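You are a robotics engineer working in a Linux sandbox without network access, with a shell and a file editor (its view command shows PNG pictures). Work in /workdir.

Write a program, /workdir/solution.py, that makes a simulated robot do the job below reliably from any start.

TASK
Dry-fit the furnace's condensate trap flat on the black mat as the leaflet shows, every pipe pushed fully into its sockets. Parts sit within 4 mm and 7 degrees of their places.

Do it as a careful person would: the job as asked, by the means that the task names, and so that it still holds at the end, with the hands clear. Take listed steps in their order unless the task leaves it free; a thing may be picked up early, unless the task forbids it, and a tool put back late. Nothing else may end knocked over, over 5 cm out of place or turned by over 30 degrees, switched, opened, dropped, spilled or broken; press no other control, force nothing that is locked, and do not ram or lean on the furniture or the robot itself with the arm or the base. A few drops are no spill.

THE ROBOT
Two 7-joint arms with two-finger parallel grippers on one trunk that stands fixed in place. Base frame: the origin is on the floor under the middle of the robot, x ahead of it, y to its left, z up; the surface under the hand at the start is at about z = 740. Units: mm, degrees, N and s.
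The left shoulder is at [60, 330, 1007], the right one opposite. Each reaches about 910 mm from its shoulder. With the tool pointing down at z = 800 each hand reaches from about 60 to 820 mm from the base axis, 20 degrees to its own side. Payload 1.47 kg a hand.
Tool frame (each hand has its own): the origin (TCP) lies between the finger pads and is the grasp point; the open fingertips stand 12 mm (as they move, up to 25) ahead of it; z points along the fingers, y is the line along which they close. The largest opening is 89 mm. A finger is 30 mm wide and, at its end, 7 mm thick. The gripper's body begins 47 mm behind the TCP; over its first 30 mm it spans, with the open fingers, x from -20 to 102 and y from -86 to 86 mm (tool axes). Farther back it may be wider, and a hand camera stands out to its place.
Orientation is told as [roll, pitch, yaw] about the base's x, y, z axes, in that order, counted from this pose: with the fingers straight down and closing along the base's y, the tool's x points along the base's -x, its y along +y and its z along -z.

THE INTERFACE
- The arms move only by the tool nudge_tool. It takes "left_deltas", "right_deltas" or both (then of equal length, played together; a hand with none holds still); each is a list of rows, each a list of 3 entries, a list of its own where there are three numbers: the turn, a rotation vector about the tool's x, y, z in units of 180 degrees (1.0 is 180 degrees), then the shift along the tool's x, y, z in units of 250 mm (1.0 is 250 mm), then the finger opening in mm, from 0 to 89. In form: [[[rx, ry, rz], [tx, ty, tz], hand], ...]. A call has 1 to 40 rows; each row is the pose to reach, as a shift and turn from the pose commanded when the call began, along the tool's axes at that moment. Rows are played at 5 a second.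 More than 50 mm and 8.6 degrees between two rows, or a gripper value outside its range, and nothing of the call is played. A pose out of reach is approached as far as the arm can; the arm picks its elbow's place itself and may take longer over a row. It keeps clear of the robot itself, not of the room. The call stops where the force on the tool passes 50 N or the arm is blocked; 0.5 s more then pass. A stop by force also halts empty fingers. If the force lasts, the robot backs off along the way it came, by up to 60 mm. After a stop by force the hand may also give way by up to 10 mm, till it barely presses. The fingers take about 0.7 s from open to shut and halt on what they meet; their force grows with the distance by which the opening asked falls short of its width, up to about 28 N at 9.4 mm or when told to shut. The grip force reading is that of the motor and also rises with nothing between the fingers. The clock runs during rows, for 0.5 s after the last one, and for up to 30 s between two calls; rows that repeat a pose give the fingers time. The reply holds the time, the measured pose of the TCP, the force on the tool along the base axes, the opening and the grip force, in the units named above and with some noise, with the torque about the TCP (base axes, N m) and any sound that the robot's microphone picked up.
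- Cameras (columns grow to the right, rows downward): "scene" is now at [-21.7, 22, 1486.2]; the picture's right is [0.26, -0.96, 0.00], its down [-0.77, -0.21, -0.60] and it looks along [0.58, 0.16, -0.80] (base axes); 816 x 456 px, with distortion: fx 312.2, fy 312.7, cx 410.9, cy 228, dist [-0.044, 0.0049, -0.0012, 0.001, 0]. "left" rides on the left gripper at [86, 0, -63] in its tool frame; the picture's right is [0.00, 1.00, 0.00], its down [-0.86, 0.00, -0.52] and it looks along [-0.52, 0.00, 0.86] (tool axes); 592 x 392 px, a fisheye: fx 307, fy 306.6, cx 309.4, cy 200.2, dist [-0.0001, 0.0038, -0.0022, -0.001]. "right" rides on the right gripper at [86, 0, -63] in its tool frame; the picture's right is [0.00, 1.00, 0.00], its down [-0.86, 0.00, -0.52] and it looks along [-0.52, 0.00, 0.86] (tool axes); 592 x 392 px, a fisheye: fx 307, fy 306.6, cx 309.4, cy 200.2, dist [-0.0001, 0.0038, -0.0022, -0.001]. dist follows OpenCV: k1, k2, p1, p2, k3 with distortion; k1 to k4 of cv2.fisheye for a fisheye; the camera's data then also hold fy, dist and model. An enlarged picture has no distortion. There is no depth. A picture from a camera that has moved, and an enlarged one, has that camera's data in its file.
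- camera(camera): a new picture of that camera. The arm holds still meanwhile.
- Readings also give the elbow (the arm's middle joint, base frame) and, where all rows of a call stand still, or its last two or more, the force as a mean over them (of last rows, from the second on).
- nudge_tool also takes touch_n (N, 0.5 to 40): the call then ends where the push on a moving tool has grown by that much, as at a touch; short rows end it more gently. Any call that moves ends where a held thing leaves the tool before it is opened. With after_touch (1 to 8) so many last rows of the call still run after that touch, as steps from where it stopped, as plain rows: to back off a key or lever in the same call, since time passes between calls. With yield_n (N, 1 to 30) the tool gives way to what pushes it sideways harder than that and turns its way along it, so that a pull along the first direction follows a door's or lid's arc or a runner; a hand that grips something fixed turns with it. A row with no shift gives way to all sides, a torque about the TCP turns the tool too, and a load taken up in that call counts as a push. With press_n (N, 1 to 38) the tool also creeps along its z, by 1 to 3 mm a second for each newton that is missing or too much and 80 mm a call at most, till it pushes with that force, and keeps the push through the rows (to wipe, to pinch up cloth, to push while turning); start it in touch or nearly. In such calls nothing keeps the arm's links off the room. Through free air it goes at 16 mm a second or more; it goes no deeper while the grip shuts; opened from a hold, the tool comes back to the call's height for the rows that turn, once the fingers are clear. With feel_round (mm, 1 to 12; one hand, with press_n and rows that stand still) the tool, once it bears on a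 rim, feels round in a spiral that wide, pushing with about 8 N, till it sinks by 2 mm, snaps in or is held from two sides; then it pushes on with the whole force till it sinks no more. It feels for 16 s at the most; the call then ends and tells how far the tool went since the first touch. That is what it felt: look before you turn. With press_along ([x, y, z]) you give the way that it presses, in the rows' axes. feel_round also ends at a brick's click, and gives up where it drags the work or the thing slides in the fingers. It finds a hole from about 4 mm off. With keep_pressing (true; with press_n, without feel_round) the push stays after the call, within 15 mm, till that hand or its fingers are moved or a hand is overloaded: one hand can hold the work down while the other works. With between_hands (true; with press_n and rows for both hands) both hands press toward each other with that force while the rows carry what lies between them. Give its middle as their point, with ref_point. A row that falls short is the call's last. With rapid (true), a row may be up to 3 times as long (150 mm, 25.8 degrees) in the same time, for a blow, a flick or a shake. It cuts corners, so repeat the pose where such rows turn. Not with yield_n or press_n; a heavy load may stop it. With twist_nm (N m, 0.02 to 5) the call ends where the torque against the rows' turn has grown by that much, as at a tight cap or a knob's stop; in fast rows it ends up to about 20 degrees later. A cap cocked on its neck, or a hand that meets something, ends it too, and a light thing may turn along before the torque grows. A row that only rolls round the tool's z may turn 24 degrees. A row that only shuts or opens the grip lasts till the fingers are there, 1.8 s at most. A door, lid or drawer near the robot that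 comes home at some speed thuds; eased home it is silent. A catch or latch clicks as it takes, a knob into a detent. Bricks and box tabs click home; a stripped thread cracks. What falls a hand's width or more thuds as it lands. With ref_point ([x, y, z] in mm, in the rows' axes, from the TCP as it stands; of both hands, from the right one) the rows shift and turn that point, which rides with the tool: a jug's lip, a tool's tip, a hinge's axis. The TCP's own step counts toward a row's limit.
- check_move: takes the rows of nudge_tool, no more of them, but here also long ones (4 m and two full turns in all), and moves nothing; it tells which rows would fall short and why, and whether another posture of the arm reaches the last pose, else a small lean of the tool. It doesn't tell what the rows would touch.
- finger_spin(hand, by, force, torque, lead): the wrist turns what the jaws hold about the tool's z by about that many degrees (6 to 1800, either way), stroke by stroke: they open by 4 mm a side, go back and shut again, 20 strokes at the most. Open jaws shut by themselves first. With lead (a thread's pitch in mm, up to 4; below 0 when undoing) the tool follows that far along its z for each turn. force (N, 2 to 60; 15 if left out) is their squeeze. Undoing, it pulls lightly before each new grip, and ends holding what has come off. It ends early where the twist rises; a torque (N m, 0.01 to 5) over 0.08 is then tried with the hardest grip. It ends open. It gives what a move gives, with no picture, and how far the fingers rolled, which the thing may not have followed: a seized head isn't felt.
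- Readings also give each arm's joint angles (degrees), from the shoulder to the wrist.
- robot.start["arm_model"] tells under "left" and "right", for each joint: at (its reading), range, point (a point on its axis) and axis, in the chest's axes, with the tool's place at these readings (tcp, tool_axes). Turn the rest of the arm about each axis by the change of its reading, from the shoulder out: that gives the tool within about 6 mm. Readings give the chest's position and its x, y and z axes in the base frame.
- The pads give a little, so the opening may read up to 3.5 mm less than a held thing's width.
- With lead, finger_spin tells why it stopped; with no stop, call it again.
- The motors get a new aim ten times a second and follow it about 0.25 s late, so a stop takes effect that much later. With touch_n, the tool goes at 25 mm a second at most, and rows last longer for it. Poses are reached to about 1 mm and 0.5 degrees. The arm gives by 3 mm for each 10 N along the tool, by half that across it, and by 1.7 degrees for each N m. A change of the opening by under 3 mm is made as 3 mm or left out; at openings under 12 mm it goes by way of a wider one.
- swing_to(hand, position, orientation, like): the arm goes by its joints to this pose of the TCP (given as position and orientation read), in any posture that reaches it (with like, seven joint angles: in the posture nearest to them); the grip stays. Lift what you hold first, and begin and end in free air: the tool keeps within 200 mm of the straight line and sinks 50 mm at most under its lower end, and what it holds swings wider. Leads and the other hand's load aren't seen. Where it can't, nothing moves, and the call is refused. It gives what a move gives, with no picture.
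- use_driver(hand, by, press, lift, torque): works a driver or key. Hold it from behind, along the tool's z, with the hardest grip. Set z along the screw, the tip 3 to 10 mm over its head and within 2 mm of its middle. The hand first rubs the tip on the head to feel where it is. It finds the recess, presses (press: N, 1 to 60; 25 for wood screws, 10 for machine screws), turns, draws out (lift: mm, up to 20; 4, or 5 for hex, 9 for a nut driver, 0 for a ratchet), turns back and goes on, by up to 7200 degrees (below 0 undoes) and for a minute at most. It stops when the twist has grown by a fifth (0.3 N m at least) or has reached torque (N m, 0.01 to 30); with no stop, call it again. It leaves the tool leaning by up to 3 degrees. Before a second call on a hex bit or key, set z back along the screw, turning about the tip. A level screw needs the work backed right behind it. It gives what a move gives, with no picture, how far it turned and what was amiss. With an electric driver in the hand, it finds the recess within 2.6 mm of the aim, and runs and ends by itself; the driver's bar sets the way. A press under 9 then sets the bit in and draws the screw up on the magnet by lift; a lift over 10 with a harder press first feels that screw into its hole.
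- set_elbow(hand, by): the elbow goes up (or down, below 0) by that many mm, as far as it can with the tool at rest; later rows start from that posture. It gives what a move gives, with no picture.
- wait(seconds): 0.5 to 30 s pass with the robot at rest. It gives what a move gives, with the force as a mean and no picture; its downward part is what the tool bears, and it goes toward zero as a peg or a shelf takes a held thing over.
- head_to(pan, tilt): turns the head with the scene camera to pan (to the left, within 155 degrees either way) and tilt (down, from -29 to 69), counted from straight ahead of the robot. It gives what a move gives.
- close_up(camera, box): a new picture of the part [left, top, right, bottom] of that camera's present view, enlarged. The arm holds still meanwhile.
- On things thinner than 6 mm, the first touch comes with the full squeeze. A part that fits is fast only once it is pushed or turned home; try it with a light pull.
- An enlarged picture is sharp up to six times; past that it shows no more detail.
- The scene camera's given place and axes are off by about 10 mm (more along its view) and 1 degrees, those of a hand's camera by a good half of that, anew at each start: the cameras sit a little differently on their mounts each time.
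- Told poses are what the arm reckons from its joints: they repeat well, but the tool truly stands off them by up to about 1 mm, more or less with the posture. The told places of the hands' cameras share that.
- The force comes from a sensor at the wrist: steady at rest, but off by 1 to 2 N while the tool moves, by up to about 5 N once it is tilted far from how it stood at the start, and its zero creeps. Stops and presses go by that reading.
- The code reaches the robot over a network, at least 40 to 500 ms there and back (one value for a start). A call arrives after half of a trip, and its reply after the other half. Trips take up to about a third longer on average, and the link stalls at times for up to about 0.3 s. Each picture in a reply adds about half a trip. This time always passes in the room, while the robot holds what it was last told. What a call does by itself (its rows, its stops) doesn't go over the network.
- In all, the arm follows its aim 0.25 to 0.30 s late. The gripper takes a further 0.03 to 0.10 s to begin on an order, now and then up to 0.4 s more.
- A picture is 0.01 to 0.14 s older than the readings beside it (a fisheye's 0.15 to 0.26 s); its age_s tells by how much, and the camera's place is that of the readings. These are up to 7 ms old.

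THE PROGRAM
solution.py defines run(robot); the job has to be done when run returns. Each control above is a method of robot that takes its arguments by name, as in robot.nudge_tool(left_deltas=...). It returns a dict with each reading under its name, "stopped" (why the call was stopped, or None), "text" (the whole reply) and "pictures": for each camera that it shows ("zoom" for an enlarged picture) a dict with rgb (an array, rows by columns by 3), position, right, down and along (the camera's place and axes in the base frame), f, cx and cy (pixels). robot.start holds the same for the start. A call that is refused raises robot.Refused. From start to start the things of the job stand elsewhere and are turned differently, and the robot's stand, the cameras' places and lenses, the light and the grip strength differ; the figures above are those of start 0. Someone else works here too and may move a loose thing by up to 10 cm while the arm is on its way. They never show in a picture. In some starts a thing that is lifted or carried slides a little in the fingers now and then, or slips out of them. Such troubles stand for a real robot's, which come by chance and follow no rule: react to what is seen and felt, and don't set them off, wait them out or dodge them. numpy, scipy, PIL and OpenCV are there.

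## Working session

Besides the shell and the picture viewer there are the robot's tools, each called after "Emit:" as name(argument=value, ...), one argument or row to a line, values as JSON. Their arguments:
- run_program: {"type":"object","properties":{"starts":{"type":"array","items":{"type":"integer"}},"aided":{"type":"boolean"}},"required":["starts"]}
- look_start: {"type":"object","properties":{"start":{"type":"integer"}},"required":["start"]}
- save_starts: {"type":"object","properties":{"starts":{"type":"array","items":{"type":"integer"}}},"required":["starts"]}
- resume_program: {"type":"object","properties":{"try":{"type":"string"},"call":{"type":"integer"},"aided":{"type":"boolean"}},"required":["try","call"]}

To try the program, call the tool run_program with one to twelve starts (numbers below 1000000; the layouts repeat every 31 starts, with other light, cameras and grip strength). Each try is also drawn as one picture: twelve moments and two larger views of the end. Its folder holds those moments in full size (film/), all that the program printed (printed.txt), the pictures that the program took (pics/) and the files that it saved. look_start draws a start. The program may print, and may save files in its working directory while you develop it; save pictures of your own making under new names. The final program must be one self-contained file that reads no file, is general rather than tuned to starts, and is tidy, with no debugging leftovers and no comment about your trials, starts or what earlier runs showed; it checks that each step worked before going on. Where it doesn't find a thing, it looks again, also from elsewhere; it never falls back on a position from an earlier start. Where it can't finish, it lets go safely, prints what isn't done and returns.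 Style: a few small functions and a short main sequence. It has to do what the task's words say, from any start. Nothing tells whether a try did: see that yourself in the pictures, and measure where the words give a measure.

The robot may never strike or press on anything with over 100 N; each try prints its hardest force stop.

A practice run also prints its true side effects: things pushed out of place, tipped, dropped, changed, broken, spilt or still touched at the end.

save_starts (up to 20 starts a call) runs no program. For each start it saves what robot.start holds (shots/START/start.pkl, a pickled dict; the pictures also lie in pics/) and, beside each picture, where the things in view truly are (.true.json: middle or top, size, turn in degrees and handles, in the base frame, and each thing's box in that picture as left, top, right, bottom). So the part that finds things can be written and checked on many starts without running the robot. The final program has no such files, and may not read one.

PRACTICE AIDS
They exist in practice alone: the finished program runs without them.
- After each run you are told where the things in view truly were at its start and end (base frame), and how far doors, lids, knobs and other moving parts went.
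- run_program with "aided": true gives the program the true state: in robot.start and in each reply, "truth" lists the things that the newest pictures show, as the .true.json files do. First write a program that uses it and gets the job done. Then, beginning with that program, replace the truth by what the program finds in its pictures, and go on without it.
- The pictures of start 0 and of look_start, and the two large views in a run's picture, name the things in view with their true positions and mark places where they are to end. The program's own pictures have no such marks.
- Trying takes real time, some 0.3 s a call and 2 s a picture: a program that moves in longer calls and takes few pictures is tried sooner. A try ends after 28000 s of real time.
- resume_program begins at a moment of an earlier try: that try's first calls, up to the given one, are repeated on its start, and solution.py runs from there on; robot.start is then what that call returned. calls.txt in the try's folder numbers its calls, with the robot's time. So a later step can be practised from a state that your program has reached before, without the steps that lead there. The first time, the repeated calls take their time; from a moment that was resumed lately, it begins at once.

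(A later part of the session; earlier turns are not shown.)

```bash
cd /workdir && ls && cat build.sh && wc -l p_*.py && cat p_geom.py p_arm.py
```

```text
__pycache__
build.sh
exp.py
lib0.py
old
p_arm.py
p_dev.py
p_geom.py
p_job.py
p_plan.py
p_vision.py
pics
runs
shots
solution.py
start0
tmp
#!/bin/sh
cd /workdir; cat p_geom.py p_vision.py p_arm.py p_plan.py p_job.py > solution.py
[ "$1" = dev ] && cat p_dev.py >> solution.py
[ -n "$2" ] && cat "$2" >> solution.py
python3 -m py_compile solution.py && wc -l solution.py
  131 p_arm.py
   66 p_dev.py
  140 p_geom.py
  440 p_job.py
  202 p_plan.py
  258 p_vision.py
 1237 total
"""Dry-fit the condensate trap on the mat, in the order of the leaflet's steps.

Every part is first laid on the mat in front of its socket and measured there. One hand then
slides it in to the stop while the other backs the trap, and a picture tells whether it sits.
Lengths are in mm and angles in degrees. A pose on the mat is an array (x, y, yaw).
"""
from collections import namedtuple
from dataclasses import dataclass
from itertools import islice, product

import cv2
import numpy as np
from scipy.ndimage import distance_transform_edt, gaussian_filter1d, map_coordinates
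from scipy.optimize import least_squares
from scipy.spatial.transform import Rotation

MAT_Z = 740.0
PIPE_R, FITTING_R = 13.0, 16.6
AXIS_Z = MAT_Z + FITTING_R
SOCKET_DEPTH = 19.0


# ---------------------------------------------------------------- geometry

def wrap(angle):
    return (angle + 180) % 360 - 180


def unit(angle):
    return np.array([np.cos(np.radians(angle)), np.sin(np.radians(angle))])


def bearing(vector):
    return np.degrees(np.arctan2(vector[1], vector[0]))


def turn(axes, angles):
    return Rotation.from_euler(axes, angles, degrees=True).as_matrix()


def frame(position, axes=np.eye(3)):
    pose = np.eye(4)
    pose[:3, :3], pose[:3, 3] = axes, position
    return pose


def transform(pose, points):
    """Points given relative to a pose on the mat, in the base frame; heights are kept."""
    points = np.array(points, float)
    points[..., :2] = pose[:2] + points[..., :2] @ np.array([unit(pose[2]), unit(pose[2] + 90)])
    return points


def compose(pose, local):
    return transform(pose, local) + (0, 0, pose[2])


def invert(pose):
    return compose(np.array([0, 0, -pose[2]]), (-pose[0], -pose[1], 0))


# ---------------------------------------------------------------- the parts

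def ring(centre, direction, radius):
    angles = np.linspace(0, 2 * np.pi, 40, endpoint=False)
    across = np.outer(np.cos(angles), unit(direction + 90))
    return np.c_[np.array(centre) + radius * across, radius * np.sin(angles)]


def tube(direction, *stations):
    """A convex body of revolution, from (distance along its axis, radius) pairs."""
    return np.vstack([ring(at * unit(direction), direction, radius) for at, radius in stations])


def barrel(direction, start, end, radius=FITTING_R):
    return tube(direction, (start, radius), (end, radius))


# pieces: convex bodies about the axis; twin: the turn after which it looks the same;
# grips, for carrying: (x, y, direction in which the fingers close, width);
# handle: how far ahead of its origin the part is gripped while it is pushed home
Kind = namedtuple("Kind", "pieces radius colour twin grips handle")


def pipe(length, colour):
    spots = sorted({0, length / 2 - 20, 20 - length / 2}, key=abs)
    return Kind([barrel(0, -length / 2, length / 2, PIPE_R)], PIPE_R, colour, 180,
                [(x, 0, 90, 26) for x in spots] + [(0, 0, 0, length)] * (length < 70), -12)


def tee(colour):
    return Kind([barrel(90, -36, 36), barrel(0, 0, 36)], FITTING_R, colour, 360,
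                [(9.7, 0, 0, 52.6), (0, 0, 90, 72)], -36)


def elbow():
    bend = [ring(10 - 10 * unit(a), a + 90, 16) for a in range(0, 91, 15)]
    bend = np.vstack(bend + [ring((17, 0), 0, 16), ring((0, 17), 90, 16)])
    return Kind([bend, barrel(0, 17, 36), barrel(90, 17, 36)], FITTING_R, "white", 360,
                [(10, 4, 0, 52), (4, 10, 90, 52)], 36)


def end_fitting(pieces, colour):
    """A cap, adapter or barb: its mouth is at x = -12."""
    length = max(piece[:, 0].max() for piece in pieces) + 12
    return Kind(pieces, FITTING_R, colour, 360, [(0, 0, 90, 33), (length / 2 - 12, 0, 0, length)], 0)


KINDS = {
    "grey tee": tee("grey"),
    "white tee": tee("white"),
    "elbow": elbow(),
    "long pipe": pipe(130, "red"),
    "medium pipe": pipe(90, "blue"),
    "short pipe": pipe(60, "white"),
    "cap": end_fitting([tube(0, (-12, FITTING_R), (9.3, FITTING_R), (12, 13.5))], "white"),
    "adapter": end_fitting([barrel(0, -12, 15.5), barrel(0, 15, 33, 12.8)], "white"),
    "barb": end_fitting([barrel(0, -12, 12), tube(0, (11, 8), (30, 8), (36, 7))], "orange"),
}


@dataclass(eq=False)
class Part:
    kind: str
    pose: np.ndarray
    fitted: bool = False
    support: float = 0.0
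    merit: float = 0.0

    def height(self):
        return AXIS_Z if self.fitted else MAT_Z + KINDS[self.kind].radius

    def pieces(self):
        return [transform(self.pose, piece) + (0, 0, self.height())
                for piece in KINDS[self.kind].pieces]

    def at(self, pose):
        return Part(self.kind, np.array(pose, float), self.fitted)


# ---------------------------------------------------------------- the hands
# A hand's pose is an array (x, y, z, heading, lean). The heading points to the camera's side,
# and a positive lean tips the gripper's body that way.

DOWN = np.diag([-1.0, 1.0, -1.0])
CAMERA = np.array([86.0, 0.0, -63.0])
FINGER_HALF_WIDTH, FINGER_THICKNESS = 15.0, 13.0
BODY = np.array([(x, y * side, z) for side in (1, -1) for x, y, z in (
    (-15, 30, 25), (15, 30, 25), (-20, 86, -47), (20, 86, -47), (110, 25, -47), (115, 25, -90),
    (-57, 40, -93), (-45, 45, -250), (45, 45, -250))], float)


class Trouble(Exception):
    """A step did not go as planned."""


def tool_axes(pose):
    return turn("z", pose[3] - 180) @ DOWN @ turn("y", -pose[4])


def tool_points(pose, points):
    return pose[:3] + points @ tool_axes(pose).T


def raised(pose, height):
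    return pose + (0, 0, height, 0, 0)


def shifted(pose, offset):
    return pose + np.r_[offset, 0, 0, 0]


def low_pose(spot, height, heading, lean, opening, gap=2.0):
    """The pose with the fingertips just over the mat and the fingers' middle through a point."""
    tip = np.interp(opening, [26, 33, 45, 53, 60, 70, 89], [25.5, 25, 23.8, 22.6, 21.4, 19.2, 12.5])
    tilt = np.radians(lean)
    z = MAT_Z + gap + tip * np.cos(tilt) + FINGER_HALF_WIDTH * abs(np.sin(tilt))
    return np.r_[spot + unit(heading) * (z - height) * np.tan(tilt), z, heading, lean]


def camera_pose(eye, heading, lean):
    pose = np.r_[eye, heading, lean].astype(float)
    pose[:3] -= tool_axes(pose) @ CAMERA
    return pose


class Hand:
    def __init__(self, robot, readings, name):
        self.robot, self.readings, self.name = robot, readings, name
        self.side = 1 if name == "left" else -1
        self.shoulder = np.array([60.0, 330.0 * self.side, 1007.0])
        self.rest = np.array([380.0, 420.0 * self.side, 1000.0, 0.0, 0.0])
        self.opening = 89.0
        self.mounting = np.zeros(6)

    def read(self, name):
        return np.array(self.readings[f"{self.name}_{name}"], float)

    def axes(self):
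        return turn("xyz", self.read("orientation")) @ DOWN

    def pose(self):
        axes = self.axes()
        return np.r_[self.read("position"), bearing(axes[:, 1]) + 90, bearing(-axes[2, ::-2])]

    def twist(self, pose):
        """The wrist's turn from pointing the camera away from the shoulder."""
        return wrap(pose[3] - bearing(pose[:2] - self.shoulder[:2]))

    def slack(self, pose):
        """How much farther the arm could stretch."""
        wrist = tool_points(pose, np.array([0, 0, -247.0])) - self.shoulder
        return 648 - np.hypot(np.linalg.norm(wrist[:2]) - 76, wrist[2])

    def between(self, start, goal, step=45):
        """Poses on the straight way, with the wrist turning the way that does not wind it up."""
        change = goal - start
        swing = bearing(goal[:2] - self.shoulder[:2]) - bearing(start[:2] - self.shoulder[:2])
        change[3] = self.twist(goal) - self.twist(start) + swing
        count = int(max(np.linalg.norm(change[:3]) / step, np.hypot(*change[3:]) / 7.5)) + 1
        return [start + change * k / count for k in range(1, count + 1)]

    def play(self, rows, **options):
        rows = [[list(map(float, spin)), list(map(float, shift)), float(self.opening)] for spin, shift in rows]
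        self.readings.update(self.robot.nudge_tool(**{f"{self.name}_deltas": rows}, **options))
        if self.readings["stopped"] and "touch_n" not in options:
            raise Trouble(f"the {self.name} hand was stopped: {self.readings['stopped']}")

    def move(self, *goals, opening=None, step=45, settle=0, **options):
        self.opening = self.opening if opening is None else opening
        path = [self.pose()]
        for goal in goals:
            path += self.between(path[-1], goal, step)
        path = path[1:] + path[-1:] * settle
        for first in range(0, len(path), 40):
            position, axes = self.read("position"), self.axes()
            self.play([(Rotation.from_matrix(axes.T @ tool_axes(pose)).as_rotvec() / np.pi,
                        (pose[:3] - position) @ axes / 250) for pose in path[first:first + 40]], **options)
        if "touch_n" not in options and np.linalg.norm(self.read("position") - goals[-1][:3]) > 12:
            raise Trouble(f"the {self.name} hand did not reach its goal")

    def trim(self, goal):
        """Take out what is left between the hand and its goal."""
        for _ in range(3):
            error = self.pose() - goal
            if np.linalg.norm(error[:3]) < 0.5 and abs(wrap(error[3])) < 0.4:
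                return
            self.move(goal, settle=2)

    def shift(self, offset, settle=2):
        """Move on from the commanded pose, so that a push that is already there is kept."""
        count = int(np.linalg.norm(offset) / 5) + 1
        steps = [min(k / count, 1) for k in range(1, count + 1 + settle)]
        self.play([(np.zeros(3), share * offset @ self.axes() / 250) for share in steps])

    def set_opening(self, opening):
        self.opening = opening
        self.shift(np.zeros(3), settle=1)

    def holds(self, width):
        return abs(self.read("opening") - width + 1) < 4.5 and self.read("gripper_force") > 8

    def swing_to_rest(self):
        self.readings.update(self.robot.swing_to(
            hand=self.name, position=self.rest[:3].tolist(), orientation=[0, 0, -180],
            like=[-15, -15, 0, 115, 0, 80, 0]))

    def picture(self):
        return View(self.robot.camera(camera=self.name)["pictures"][self.name], self.mounting)
```

```bash
cd /workdir && cat p_plan.py
```

```text
# ---------------------------------------------------------------- the leaflet's steps
# In the trap's frame: where each part sits, the number of the step whose part takes it, the way it
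# is pushed, and the spot at the far end of that straight run where the other hand backs it.

Step = namedtuple("Step", "kind place host push backstop")
STEPS = [
    Step("grey tee", (0, 0, 90), None, 0, (36, 0)),
    Step("long pipe", (-82, 0, 0), 0, 0, (36, 0)),
    Step("elbow", (-164, 0, -90), 1, 0, (36, 0)),
    Step("short pipe", (-164, -47, 90), 2, 90, (-164, 16)),
    Step("elbow", (-164, -94, 0), 3, 90, (-164, 16)),
    Step("medium pipe", (-102, -94, 0), 4, 180, (-180, -94)),
    Step("white tee", (-40, -94, -90), 5, 180, (-180, -94)),
    Step("short pipe", (-40, -141, -90), 6, 90, (-40, -77.4)),
    Step("medium pipe", (22, -94, 0), 6, 180, (-180, -94)),
    Step("short pipe", (0, 47, 90), 0, -90, (0, -16.6)),
    Step("short pipe", (47, 0, 0), 0, 180, (-180, 0)),
    Step("adapter", (0, 70, 90), 9, -90, (0, -16.6)),
    Step("cap", (70, 0, 0), 10, 180, (-180, 0)),
    Step("barb", (-40, -164, -90), 7, 90, (-40, -77.4)),
]
RUN_ENDS = [STEPS[number] for number in (4, 8, 11, 12, 13)]
TRAP_MIDDLE = (-50, -48)
STAGING_GAP = SOCKET_DEPTH + 11


def seated(trap, step, gap=0.0):
    """The step's part in the trap, or drawn out of its seat by gap."""
    back = np.r_[gap * unit(step.push), 0]
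    return Part(step.kind, compose(trap, step.place - back), fitted=gap < SOCKET_DEPTH)


def host_of(step):
    return None if step.host is None else STEPS[step.host]


def droops(step):
    """Whether the step's fitting goes on a pipe so long that its free end has sunk to the mat."""
    return host_of(step).kind in ("long pipe", "medium pipe")


def facing(part, step, push):
    """The pose of a step's part, turned to face a way that is given in the trap's frame."""
    return part.pose + (0, 0, push - step.place[2])


def ends(step):
    """How far the step's part reaches behind and ahead of its origin, along the push."""
    along = np.vstack(seated(np.zeros(3), step).pieces())[:, :2] @ unit(step.push)
    return np.array([along.min(), along.max()]) - step.place[:2] @ unit(step.push)


def on_line(trap, step, along, aside=0.0):
    """A point relative to the step's seat, along the push and to the left of it."""
    return transform(facing(seated(trap, step), step, step.push), (along, aside))


def offset(trap, step, part):
    """How far a part lies out of its seat, to the left of it, and turned from it."""
    along, aside, spin = compose(invert(facing(seated(trap, step), step, step.push)), facing(part, step, step.push))
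    return np.array([-along, aside, wrap(spin)])


# ---------------------------------------------------------------- planning

class Table:
    """A map of the mat, and of the leaflet and whatever else stands behind it."""
    ORIGIN, SHAPE, CELL = np.array([220.0, -800.0]), (340, 640), 2.5

    def __init__(self, views):
        xy = grid(self.ORIGIN, self.SHAPE, self.CELL)
        votes = np.zeros(self.SHAPE)
        for view in views:
            light, shown = view.sample(view.light, xy, MAT_Z), view.shows(xy, MAT_Z)
            level = np.percentile(light[shown & (view.slant(xy) < 35)], 35)
            votes += shown * np.where(light < 1.5 * level, 1, -1)
        mat = cv2.morphologyEx(np.uint8(votes >= 0), cv2.MORPH_CLOSE, np.ones((21, 21)))
        mat = cv2.morphologyEx(np.pad(mat, 1), cv2.MORPH_OPEN, np.ones((81, 81)))[1:-1, 1:-1] > 0
        self.near_edge = xy[np.argmax(mat[:, np.abs(xy[0, :, 1]) < 450].mean(axis=1) > 0.7), 0, 0]
        mat &= xy[..., 0] >= self.near_edge
        wall = ~mat & (xy[..., 0] > self.near_edge + 200)
        self.from_edge = distance_transform_edt(mat) * self.CELL
        self.from_wall = (distance_transform_edt(~wall) - distance_transform_edt(wall)) * self.CELL

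    def read(self, image, points):
        return map_coordinates(image, ((points[:, :2] - self.ORIGIN) / self.CELL).T, order=1, mode="nearest")

    def on_mat(self, part):
        """How far the part lies inside the mat's rim."""
        return self.read(self.from_edge, np.vstack(part.pieces())).min()

    def headroom(self, pose):
        """How far a hand stays from the leaflet, which leans back."""
        points = tool_points(pose, BODY)
        return (self.read(self.from_wall, points) + 0.4 * (points[:, 2] - MAT_Z)).min()

    def room(self, parts):
        """A function that tells how far some points stay from these parts."""
        taken = footprint([piece for part in parts for piece in part.pieces()], self.ORIGIN, self.SHAPE, self.CELL)
        distances = cv2.distanceTransform(1 - taken, cv2.DIST_L2, 5) * self.CELL
        return lambda points: self.read(distances, points).min()

    def strain(self, hand, pose):
        """A cost that grows as a pose nears the arm's limits or the leaflet, and is infinite beyond."""
        margins = np.array([hand.slack(pose) - 8, 2 * (160 - abs(hand.twist(pose))), 2 * (self.headroom(pose) - 6)])
        return np.inf if margins.min() < 0 else np.sum(np.maximum(40 - margins, 0) ** 2) / 40


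def finger_points(pose, opening):
    """The outline of the fingers up to the height of the parts."""
    return tool_points(pose, np.array([(x, side * (opening / 2 + y), z) for side in (1, -1) for z in (24, -8)
                                       for x in (-15, 0, 15) for y in (0, FINGER_THICKNESS)]))


def grip_pose(part, grip, flip, lean):
    x, y, closing, width = grip
    return low_pose(transform(part.pose, (x, y)), part.height(), part.pose[2] + closing + flip, lean, width)


Carry = namedtuple("Carry", "cost hand width pick place")


def carries(table, hands, part, goal, room):
    """The ways to take a part and lay it down at a pose, best first."""
    kind, ways = KINDS[part.kind], []
    for hand, grip, flip, lean in product(hands, kind.grips, (90, -90), (0, -10, 10, -19, 19, -28)):
        def cost(pose):
            gap = room(finger_points(pose, grip[3] + 12))
            return np.inf if gap < 1 else table.strain(hand, pose) + 3 * max(8 - gap, 0)

        pick = grip_pose(part, grip, flip, lean)
        pick_cost = cost(pick) + abs(lean) + 5 * kind.grips.index(grip)
        for twin in range(0, 360, kind.twin) if np.isfinite(pick_cost) else ():
            place = grip_pose(part.at(goal + (0, 0, twin)), grip, flip, lean)
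            effort = abs(hand.twist(place) - hand.twist(pick)) / 20 - hand.slack(pick) / 30
            ways.append(Carry(pick_cost + cost(place) + effort, hand, grip[3], pick, place))
    return sorted((way for way in ways if np.isfinite(way.cost)), key=lambda way: way.cost)


def free_poses(table, part, room, near):
    """Poses on the mat with room all round the part, the nearest first."""
    spots = grid(np.array([table.near_edge + 60, -520]), (12, 36), 30).reshape(-1, 2)
    for spot in sorted(spots, key=lambda spot: np.linalg.norm(spot - near)):
        for spin in (0, 45, -45, 90, -90):
            laid = part.at(np.r_[spot, part.pose[2] + spin])
            if table.on_mat(laid) > 40 and room(np.vstack([*laid.pieces(), laid.pose])) > 30:
                yield laid.pose


def reach_toward(pose, way):
    """How far the gripper's body stands out from the TCP along a way on the mat."""
    return ((tool_points(pose, BODY)[:, :2] - pose[:2]) @ way).max()


class Joint(namedtuple("Joint", "step pusher holder flip lean hold_flip hold_lean lift_lean")):
    """Which hand does what at a step, and how it stands."""

    def grip(self, part):
        """The pusher's pose across the part's axis."""
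        line, kind = facing(part, self.step, self.step.push), KINDS[part.kind]
        return low_pose(transform(line, (kind.handle, 0)), part.height(), line[2] + self.flip, self.lean,
                        2 * kind.radius)

    def backing(self, trap, clearance=0.0):
        """The holder's pose with the sides of its fingers at the backstop."""
        push = trap[2] + self.step.push
        behind = FINGER_HALF_WIDTH / np.cos(np.radians(self.hold_lean)) + clearance
        return low_pose(transform(trap, self.step.backstop) + behind * unit(push), AXIS_Z,
                        push + self.hold_flip, self.hold_lean, 0)

    def lifting(self, pipe, level=False):
        """The holder's grip on a drooping pipe, near its socket: as it lies, or with the pipe tipped level."""
        line, length = facing(pipe, host_of(self.step), self.step.push), np.ptp(ends(host_of(self.step)))
        arm, slope = SOCKET_DEPTH + 21, (FITTING_R - PIPE_R) / length
        pose = low_pose(transform(line, (length / 2 - arm, 0)), AXIS_Z, line[2], self.lift_lean, 2 * PIPE_R)
        return pose + level * np.array([0, 0, arm * slope, 0, np.degrees(slope)])


def plan_joint(table, hands, trap, step):
    """The roles and postures that keep the hands farthest from each other and from their limits."""
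    way = unit(trap[2] + step.push)

    def meeting(joint, grip, hold):
        apart = (hold[:2] - grip[:2]) @ way - reach_toward(grip, way) - reach_toward(hold, -way)
        if apart < 12 or (grip[1] - hold[1]) * joint.pusher.side < -60:
            return np.inf
        return table.strain(joint.holder, hold) + 1.5 * max(45 - apart, 0)

    def cost(joint):
        total = meeting(joint, joint.grip(seated(trap, step)), joint.backing(trap))
        if droops(step):
            total += meeting(joint, joint.grip(seated(trap, step, 8)), joint.lifting(seated(trap, host_of(step))))
        total += table.strain(joint.pusher, joint.grip(seated(trap, step, STAGING_GAP)))
        return total + abs(joint.lean) + 2 * abs(joint.hold_lean) + joint.lift_lean

    postures = list(product((180, 0), (0, 8, -8, 16), (0, 180), (0, 9, -9), (0, 9, 18) if droops(step) else (0,)))
    best = min((Joint(step, *pair, *posture) for pair in (hands, hands[::-1]) for posture in postures), key=cost)
    if np.isinf(cost(best)):
        raise Trouble("the hands cannot both get at the joint")
    return best
```

```bash
cd /workdir && cat p_job.py
```

```text
# ---------------------------------------------------------------- moving about and looking

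LIFT = 45.0
CLEAR_Z = 812.0
CLOSE_UP, OVERVIEW = 180.0, 340.0
PRESS_N = 41.0
SURVEY = [((580, 430, 1120), 90, -20), ((580, 230, 1120), 90, -20), ((560, 280, 1080), 0, -15),
          ((580, 370, 1080), -90, -12), ((580, 90, 1120), -90, -20)]


class Cell:
    """The robot's hands, and what is known of the table, the loose parts and the trap."""

    def __init__(self, robot):
        readings = dict(robot.start)
        self.hands = [Hand(robot, readings, name) for name in ("left", "right")]
        self.table = None
        self.loose = []
        self.trap = None
        self.done = 0

    def fitted(self):
        return [seated(self.trap, step) for step in STEPS[:self.done]]

    def partner(self, hand):
        return self.hands[hand is self.hands[0]]

    def others(self, part):
        return self.fitted() + [other for other in self.loose if other is not part]

    def note(self, views, known=()):
        """Bring the list of loose parts up to date with these pictures."""
        known = [*self.fitted(), *known]
        kept = disjoint([part for part in self.loose if not any(view.holds(part, 30) for view in views)], known)
        seen = [part for view in views for part in detect(view, known) if self.table.on_mat(part) > 0]
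        self.loose = kept + disjoint(seen, known + kept)


def rise(hand):
    if hand.pose()[2] < CLEAR_Z - 6:
        hand.move(raised(hand.pose(), CLEAR_Z - hand.pose()[2]), step=25)


def travel(cell, hand, goal, **options):
    """Go to a pose above the parts, round the leaflet if it is in the way."""
    rise(hand)
    start = hand.pose()
    for limit in (np.inf, *range(800, 399, -50)):
        route = [start, *(np.r_[min(pose[0], limit), pose[1:]] for pose in (start, goal)), goal]
        if all(cell.table.headroom(pose) > 4 for pose in hand.between(*route[1:3], 20)[:-1]):
            break
    stops = [pose for before, pose in zip(route, route[1:]) if not np.array_equal(before, pose)]
    hand.move(*stops or [goal], **options)


def beside(cell, hand, pose):
    """A pose to this hand's side of another, where it can turn without touching the other hand."""
    poses = [pose + (back, 120 * hand.side, 30, 0, 0) for back in (0, -40)]
    return min(poses, key=lambda pose: cell.table.strain(hand, pose))


def park(cell, hand):
    if np.linalg.norm(hand.read("position") - hand.rest[:3]) > 20:
        rise(hand)
        if np.linalg.norm(hand.read("position") - cell.partner(hand).read("position")) < 340:
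            hand.move(beside(cell, hand, hand.pose()))
        travel(cell, hand, hand.rest)


def lower(hand, pose):
    """Come down on a pose from above, slowly enough to stop at anything in the way."""
    hand.move(pose, touch_n=12)
    if hand.read("position")[2] - pose[2] > 4:
        raise Trouble(f"the {hand.name} hand met something on its way down")


def look(cell, hand, spot, heading, height=CLOSE_UP, aside=25.0, swings=range(-165, 181, 15)):
    """A picture of a spot, from the camera's heading or the nearest to it that the arm can manage."""
    poses = [(abs(swing) / 3 + extra, camera_pose(np.r_[spot + aside * unit(heading + swing), AXIS_Z + height],
                                                  heading + swing, lean))
             for swing in swings for lean, extra in ((-15, 0), (-5, 10), (-25, 10))]
    cost, pose = min(((cost + cell.table.strain(hand, pose), pose) for cost, pose in poses), key=lambda way: way[0])
    if np.isinf(cost):
        raise Trouble(f"the {hand.name} hand cannot get a view")
    park(cell, cell.partner(hand))
    travel(cell, hand, pose, settle=5, opening=89)
    return hand.picture()


def overview(hand):
    views = []
    for (x, y, z), heading, lean in SURVEY:
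        hand.move(camera_pose((x, y * hand.side, z), heading * hand.side, lean), settle=5, opening=89)
        views.append(hand.picture())
    hand.move(hand.rest)
    return views


def survey(cell):
    """Map the table and the parts, and find how each hand's camera sits."""
    views = {hand: overview(hand) for hand in cell.hands}
    for hand in cell.hands:
        hand.mounting = calibrate(views[hand])
    every = [view for own in views.values() for view in own]
    cell.table = Table(every)
    cell.note(every)
    for hand in cell.hands:
        mark = min(cell.loose, key=lambda part: np.linalg.norm(part.pose[:2] - (500, 250 * hand.side)))
        views[hand] += [look(cell, hand, mark.pose[:2], heading) for heading in (90, 0, -90)]
        hand.mounting = calibrate(views[hand])


def examine(cell, hand, part, heading):
    """The part as it lies now, seen from close by."""
    for height in (CLOSE_UP, OVERVIEW, CLOSE_UP, OVERVIEW, CLOSE_UP):
        cell.note([look(cell, hand, part.pose[:2], heading, height)])
        same = [(np.linalg.norm(other.pose[:2] - part.pose[:2]), other) for other in cell.loose if other.kind == part.kind]
        distance, nearest = min(same, key=lambda entry: entry[0], default=(np.inf, None))
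        if distance < 40 and height == CLOSE_UP:
            return orient_cap(cell, hand, nearest) if part.kind == "cap" else nearest
        if height == OVERVIEW:
            if distance > 250:
                break
            part = nearest
    raise Trouble(f"the {part.kind} is not where it was")


def orient_cap(cell, hand, cap):
    """The cap's outline is much the same either way round, so look into one of its ends."""
    view = look(cell, hand, cap.pose[:2], cap.pose[2], 160, aside=125, swings=(0, 180, 20, -20, 160, 200))
    seen = refine(view, cap, cell.others(cap))
    mouth_faces_camera = (view.eye[:2] - cap.pose[:2]) @ unit(cap.pose[2]) < 0
    if faces_open_end(view, seen) != mouth_faces_camera:
        cap.pose[2] += 180
    return cap


# ---------------------------------------------------------------- fetching

def grasp(hand, width):
    hand.set_opening(width - 12)
    if not hand.holds(width):
        raise Trouble(f"the {hand.name} hand did not get a grip")


def carry(cell, part, goal, way):
    hand = way.hand
    park(cell, cell.partner(hand))
    travel(cell, hand, raised(way.pick, LIFT), opening=min(way.width + 12, 89))
    lower(hand, way.pick)
    grasp(hand, way.width)
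    hand.move(raised(way.pick, LIFT), step=20)
    travel(cell, hand, raised(way.place, LIFT), step=35)
    lower(hand, raised(way.place, 0.5))
    hand.trim(raised(way.place, 0.5))
    if not hand.holds(way.width):
        raise Trouble(f"the {part.kind} slipped out")
    part.pose = goal.copy()
    hand.set_opening(min(way.width + 12, 89))
    hand.move(raised(way.place, LIFT), step=25)


def route(cell, part, goals):
    """The next pose to lay the part at, and how: at a goal if possible, else on the way to one."""
    table, room = cell.table, cell.table.room(cell.others(part))
    for goal in goals:
        for way in carries(table, cell.hands, part, goal, room)[:1]:
            return goal, way, True
    for stop in islice(free_poses(table, part, room, (part.pose[:2] + 2 * goals[0][:2]) / 3), 300):
        if carries(table, cell.hands, part.at(stop), goals[0], room):
            for way in carries(table, cell.hands, part, stop, room)[:1]:
                return stop, way, False
    raise Trouble(f"no way to take hold of the {part.kind}")


def bring(cell, part, goals):
    """Lay the part at one of these poses."""
    for _ in range(3):
        _, way, _ = route(cell, part, goals)
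        part = examine(cell, way.hand, part, way.pick[3])
        pose, way, arrived = route(cell, part, goals)
        carry(cell, part, pose, way)
        if arrived:
            return part
    raise Trouble(f"the {part.kind} did not get to its place")


def lane(trap, step):
    """Points that cover the space which a step needs for its part and the fingers."""
    if step.push is None:
        return transform(trap, grid(np.array([-60, -50]), (25, 23), 5).reshape(-1, 2))
    start = rear_end(trap, step, STAGING_GAP + 30)
    length = np.linalg.norm(transform(trap, step.backstop) - start) + 55
    return transform(np.r_[start, trap[2] + step.push], grid(np.array([0, -55]), (int(length / 5), 23), 5).reshape(-1, 2))


def in_the_way(cell, points):
    return [part for part in cell.loose if cell.table.room([part])(points) < 2]


def set_aside(cell, part):
    """Lay a part where none of the steps needs the space."""
    lanes = np.vstack([lane(home(cell, done), step) for done, step in enumerate(STEPS)])
    room = cell.table.room(cell.others(part))
    poses = (pose for pose in free_poses(cell.table, part, room, part.pose[:2])
             if np.linalg.norm(lanes - pose[:2], axis=1).min() > 75)
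    bring(cell, part, list(islice(poses, 20)))


def stage(cell, step):
    """Clear the step's lane and lay its part there, in front of the seat."""
    goal = seated(cell.trap, step, STAGING_GAP if cell.done else 0).pose
    for _ in range(8):
        blocking = in_the_way(cell, lane(cell.trap, step))
        stock = [part for part in blocking + cell.loose if part.kind == step.kind]
        if not stock:
            search(cell)
            raise Trouble(f"the {step.kind} was out of sight")
        part = min(stock, key=lambda part: (part not in blocking, np.linalg.norm(part.pose[:2] - goal[:2])))
        blocking = [other for other in blocking if other is not part]
        if not blocking:
            return bring(cell, part, [goal])
        set_aside(cell, blocking[0])
    raise Trouble(f"no room for the {step.kind}")


def search(cell):
    """Look over the whole mat again."""
    for hand in cell.hands:
        park(cell, hand)
    views = [view for hand in cell.hands for view in overview(hand)]
    if cell.done:
        find_trap(cell, views)
    cell.note(views)


def find_trap(cell, views):
    """Find the joined parts anywhere in these pictures."""
    def parts(pose):
        return [seated(pose, step) for step in STEPS[:cell.done]]

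    shape = [piece for part in parts(np.zeros(3)) for piece in part.pieces()]
    best = 0
    for view in views:
        for pose in matches(top_view(view), shape, np.arange(0, 360, 6 if cell.done > 1 else 15)):
            result = fit(view, parts(pose))
            pose = compose(result.motion, pose)
            merit = result.length * (3 * result.support - 2)
            if merit > best and view.holds(parts(pose)[0], 40) and colour_of(view, parts(pose)[0]) == "grey":
                best, cell.trap = merit, np.r_[pose[:2], wrap(pose[2])]
    if not best:
        raise Trouble("the trap is not to be seen")


# ---------------------------------------------------------------- joining

def measure(cell, joint):
    """Find the trap and the step's part; the part's offset from its seat: out, aside and turned."""
    step = joint.step
    seat = seated(cell.trap, step)
    way = unit(cell.trap[2] + step.push)
    rear = rear_end(cell.trap, step, STAGING_GAP)
    length = 2 * (seat.pose[:2] - rear_end(cell.trap, step)) @ way + STAGING_GAP + 55
    view = look(cell, joint.pusher, rear + way * length / 2, cell.trap[2] + step.push + joint.flip,
                max(CLOSE_UP, 1.1 * length))
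    whole = fit(view, cell.fitted(), [seated(cell.trap, step, 10)], (12, 8, 5, 3, 2, 1.5))
    if whole.support < 0.7:
        search(cell)
        raise Trouble("the trap was not where it had been")
    cell.trap = compose(whole.motion, cell.trap)
    part = max((refine(view, seated(cell.trap, step, gap), cell.fitted()) for gap in range(0, 43, 7)),
               key=lambda part: part.merit)
    seat, push = seated(cell.trap, step).pose, cell.trap[2] + step.push
    apart = seat[:2] - part.pose[:2]
    offset = np.array([apart @ unit(push), apart @ unit(push + 90), wrap(seat[2] - part.pose[2])])
    there = part.support > 0.75 and (np.abs(offset) < (48, 8, 12)).all()
    cell.note([view], [part] if there else [])
    return (part, offset) if there else (None, None)


def slide_in(cell, joint, part, gap):
    """Grip the part, set the other hand behind the trap, and slide the part into its seat."""
    step, pusher, holder, trap = joint.step, joint.pusher, joint.holder, cell.trap
    way, width = unit(trap[2] + step.push), sliding_grip(step)[3]
    grip = joint.grip(part, trap)
    travel(cell, pusher, raised(grip, LIFT), opening=width + 12)
    lower(pusher, grip)
    pusher.trim(grip)
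    play = np.clip((home(cell, cell.done) - trap)[:2] @ way + 6, 3, 12)
    hold = joint.hold(trap, play)
    travel(cell, holder, beside(cell, holder, raised(hold, LIFT)), opening=14)
    holder.move(raised(hold, LIFT), settle=2)
    lower(holder, hold)
    holder.trim(hold)
    grasp(pusher, width)
    gap = gap if gap < SOCKET_DEPTH - 3 else max(gap, SOCKET_DEPTH + 6)
    level = joint.grip(part.at(seated(trap, step, gap).pose), trap)
    level[2] = pusher.read("position")[2] + AXIS_Z - part.height() + 0.3
    pusher.move(level, settle=2)
    pusher.trim(level)
    seat = shifted(level, (gap + play) * way)
    pusher.move(shifted(seat, 2 * way), touch_n=8)
    cell.trap = trap + np.r_[play * way, 0]
    if (seat[:2] - pusher.read("position")[:2]) @ way > 6:
        raise Trouble(f"the {step.kind} caught on the rim")


def press_home(cell, joint):
    """Let go, get behind the part and push on its end, firmly enough for any of the joints."""
    step, pusher = joint.step, joint.pusher
    way = np.r_[unit(cell.trap[2] + step.push), 0]
    start = joint.push(cell.trap, 5)
    pusher.set_opening(sliding_grip(step)[3] + 12)
    here = pusher.pose()
    pusher.move(shifted(here, ((start - here)[:3] @ way - 8) * way[:2]), step=20)
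    pusher.move(start, opening=0 if step.kind == "barb" else 14, settle=4)
    pusher.trim(start)
    zero, gone, force = pusher.read("wrist_force"), 0.0, np.zeros(3)
    while -force @ way < PRESS_N and gone < 70:
        advance = np.clip((PRESS_N + 2 + force @ way) / 3.3, 1, 12)
        pusher.shift(advance * way + (0, 0, 0.1 * force[2]))
        gone += advance
        force = pusher.read("wrist_force") - zero
    pusher.shift(-gone * way)
    if -force @ way < PRESS_N:
        raise Trouble(f"the {step.kind} gave no resistance")


def tug(cell, joint):
    """Pull lightly on the part: the whole trap comes along if it is fast. This also recentres the trap."""
    step, pusher, holder = joint.step, joint.pusher, joint.holder
    way, width = unit(cell.trap[2] + step.push), sliding_grip(step)[3]
    holder.move(joint.hold(cell.trap, 6))
    park(cell, holder)
    grip = joint.grip(seated(cell.trap, step), cell.trap)
    pusher.move(shifted(grip, ((pusher.pose() - grip)[:2] @ way - 8) * way), opening=width + 14, settle=2)
    pusher.move(grip, step=15)
    grasp(pusher, width)
    pull = np.clip((cell.trap - home(cell, cell.done + 1))[:2] @ way, 6, 35)
    pusher.move(shifted(pusher.pose(), -pull * way), step=3)
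    pusher.set_opening(width + 12)
    cell.trap = cell.trap - np.r_[pull * way, 0]


def home(cell, done):
    """Where the trap should lie for the next step: the first elbow needs room at the near edge."""
    return np.array([max(cell.table.near_edge + (232 if done < 3 else 200), 520), 45, 0])


def drag_home(cell):
    """Slide a trap that has strayed back to its place, by the long pipe."""
    handle, goal = seated(cell.trap, STEPS[1]), seated(home(cell, cell.done), STEPS[1]).pose
    ways = [way for way in carries(cell.table, cell.hands, handle, goal, cell.table.room(cell.loose))
            if abs(wrap(way.place[3] - way.pick[3] - goal[2] + handle.pose[2])) < 1]
    if not ways:
        raise Trouble("no way to take hold of the trap")
    hand, pick, place = ways[0].hand, ways[0].pick, ways[0].place
    park(cell, cell.partner(hand))
    travel(cell, hand, raised(pick, LIFT), opening=40)
    lower(hand, pick)
    grasp(hand, 2 * PIPE_R)
    hand.move(raised(place, 0.5), step=5)
    hand.set_opening(40)
    cell.trap = home(cell, cell.done)


def strayed(cell):
    return (np.abs(cell.trap - home(cell, cell.done)) > (36, 40, 9)).any()


def lay_first(cell):
    """Lay the grey tee where the trap is to be built; true if it lies there."""
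    cell.done, cell.trap = 0, home(cell, 0)
    tee = stage(cell, STEPS[0])
    tee = examine(cell, cell.hands[0], tee, 90)
    cell.trap = compose(tee.pose, invert(np.array(STEPS[0].place, float)))
    cell.trap[2] = wrap(cell.trap[2])
    if strayed(cell):
        return False
    cell.loose.remove(tee)
    return True


def join(cell, step, resumed):
    """Work at a step, from wherever its part is; true once that is fast in its seat."""
    if strayed(cell):
        drag_home(cell)
    joint = plan_joint(cell.table, cell.hands, cell.trap, step)
    part, offset = measure(cell, joint) if resumed else (None, None)
    if part is None:
        stage(cell, step)
        part, offset = measure(cell, joint)
    if part is None:
        return False
    slide_in(cell, joint, part, offset[0])
    press_home(cell, joint)
    tug(cell, joint)
    part, offset = measure(cell, joint)
    return part is not None and (np.abs(offset) < (2.5, 2.5, 5)).all()


def let_go(cell):
    """Set down whatever is held, open both hands and take them away."""
    for hand in cell.hands:
        if hand.read("gripper_force") > 8 and hand.read("opening") > 20:
            hand.move(np.r_[hand.pose()[:2], MAT_Z + 27, hand.pose()[3:]], touch_n=6)
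            hand.set_opening(min(hand.read("opening") + 12, 89))
    for hand in cell.hands:
        park(cell, hand)


def build(cell):
    """Do the leaflet's steps in order, trying each again until it has worked."""
    failures = 0
    while cell.done < len(STEPS):
        try:
            first = cell.done == 0 or cell.done == 1 and strayed(cell)
            worked = lay_first(cell) if first else join(cell, STEPS[cell.done], failures > 0)
            trouble = f"the {STEPS[cell.done].kind} did not stay in its place"
        except Trouble as error:
            worked, trouble = False, error
            let_go(cell)
        if worked:
            cell.done, failures = cell.done + 1, 0
        else:
            failures += 1
            if failures > 2:
                raise Trouble(trouble)


def run(robot):
    cell = Cell(robot)
    try:
        for hand in cell.hands:
            hand.swing_to_rest()
        survey(cell)
        build(cell)
    except Trouble as trouble:
        print(f"Not done: {len(STEPS) - cell.done} parts are not fitted; {trouble}.")
    let_go(cell)
```

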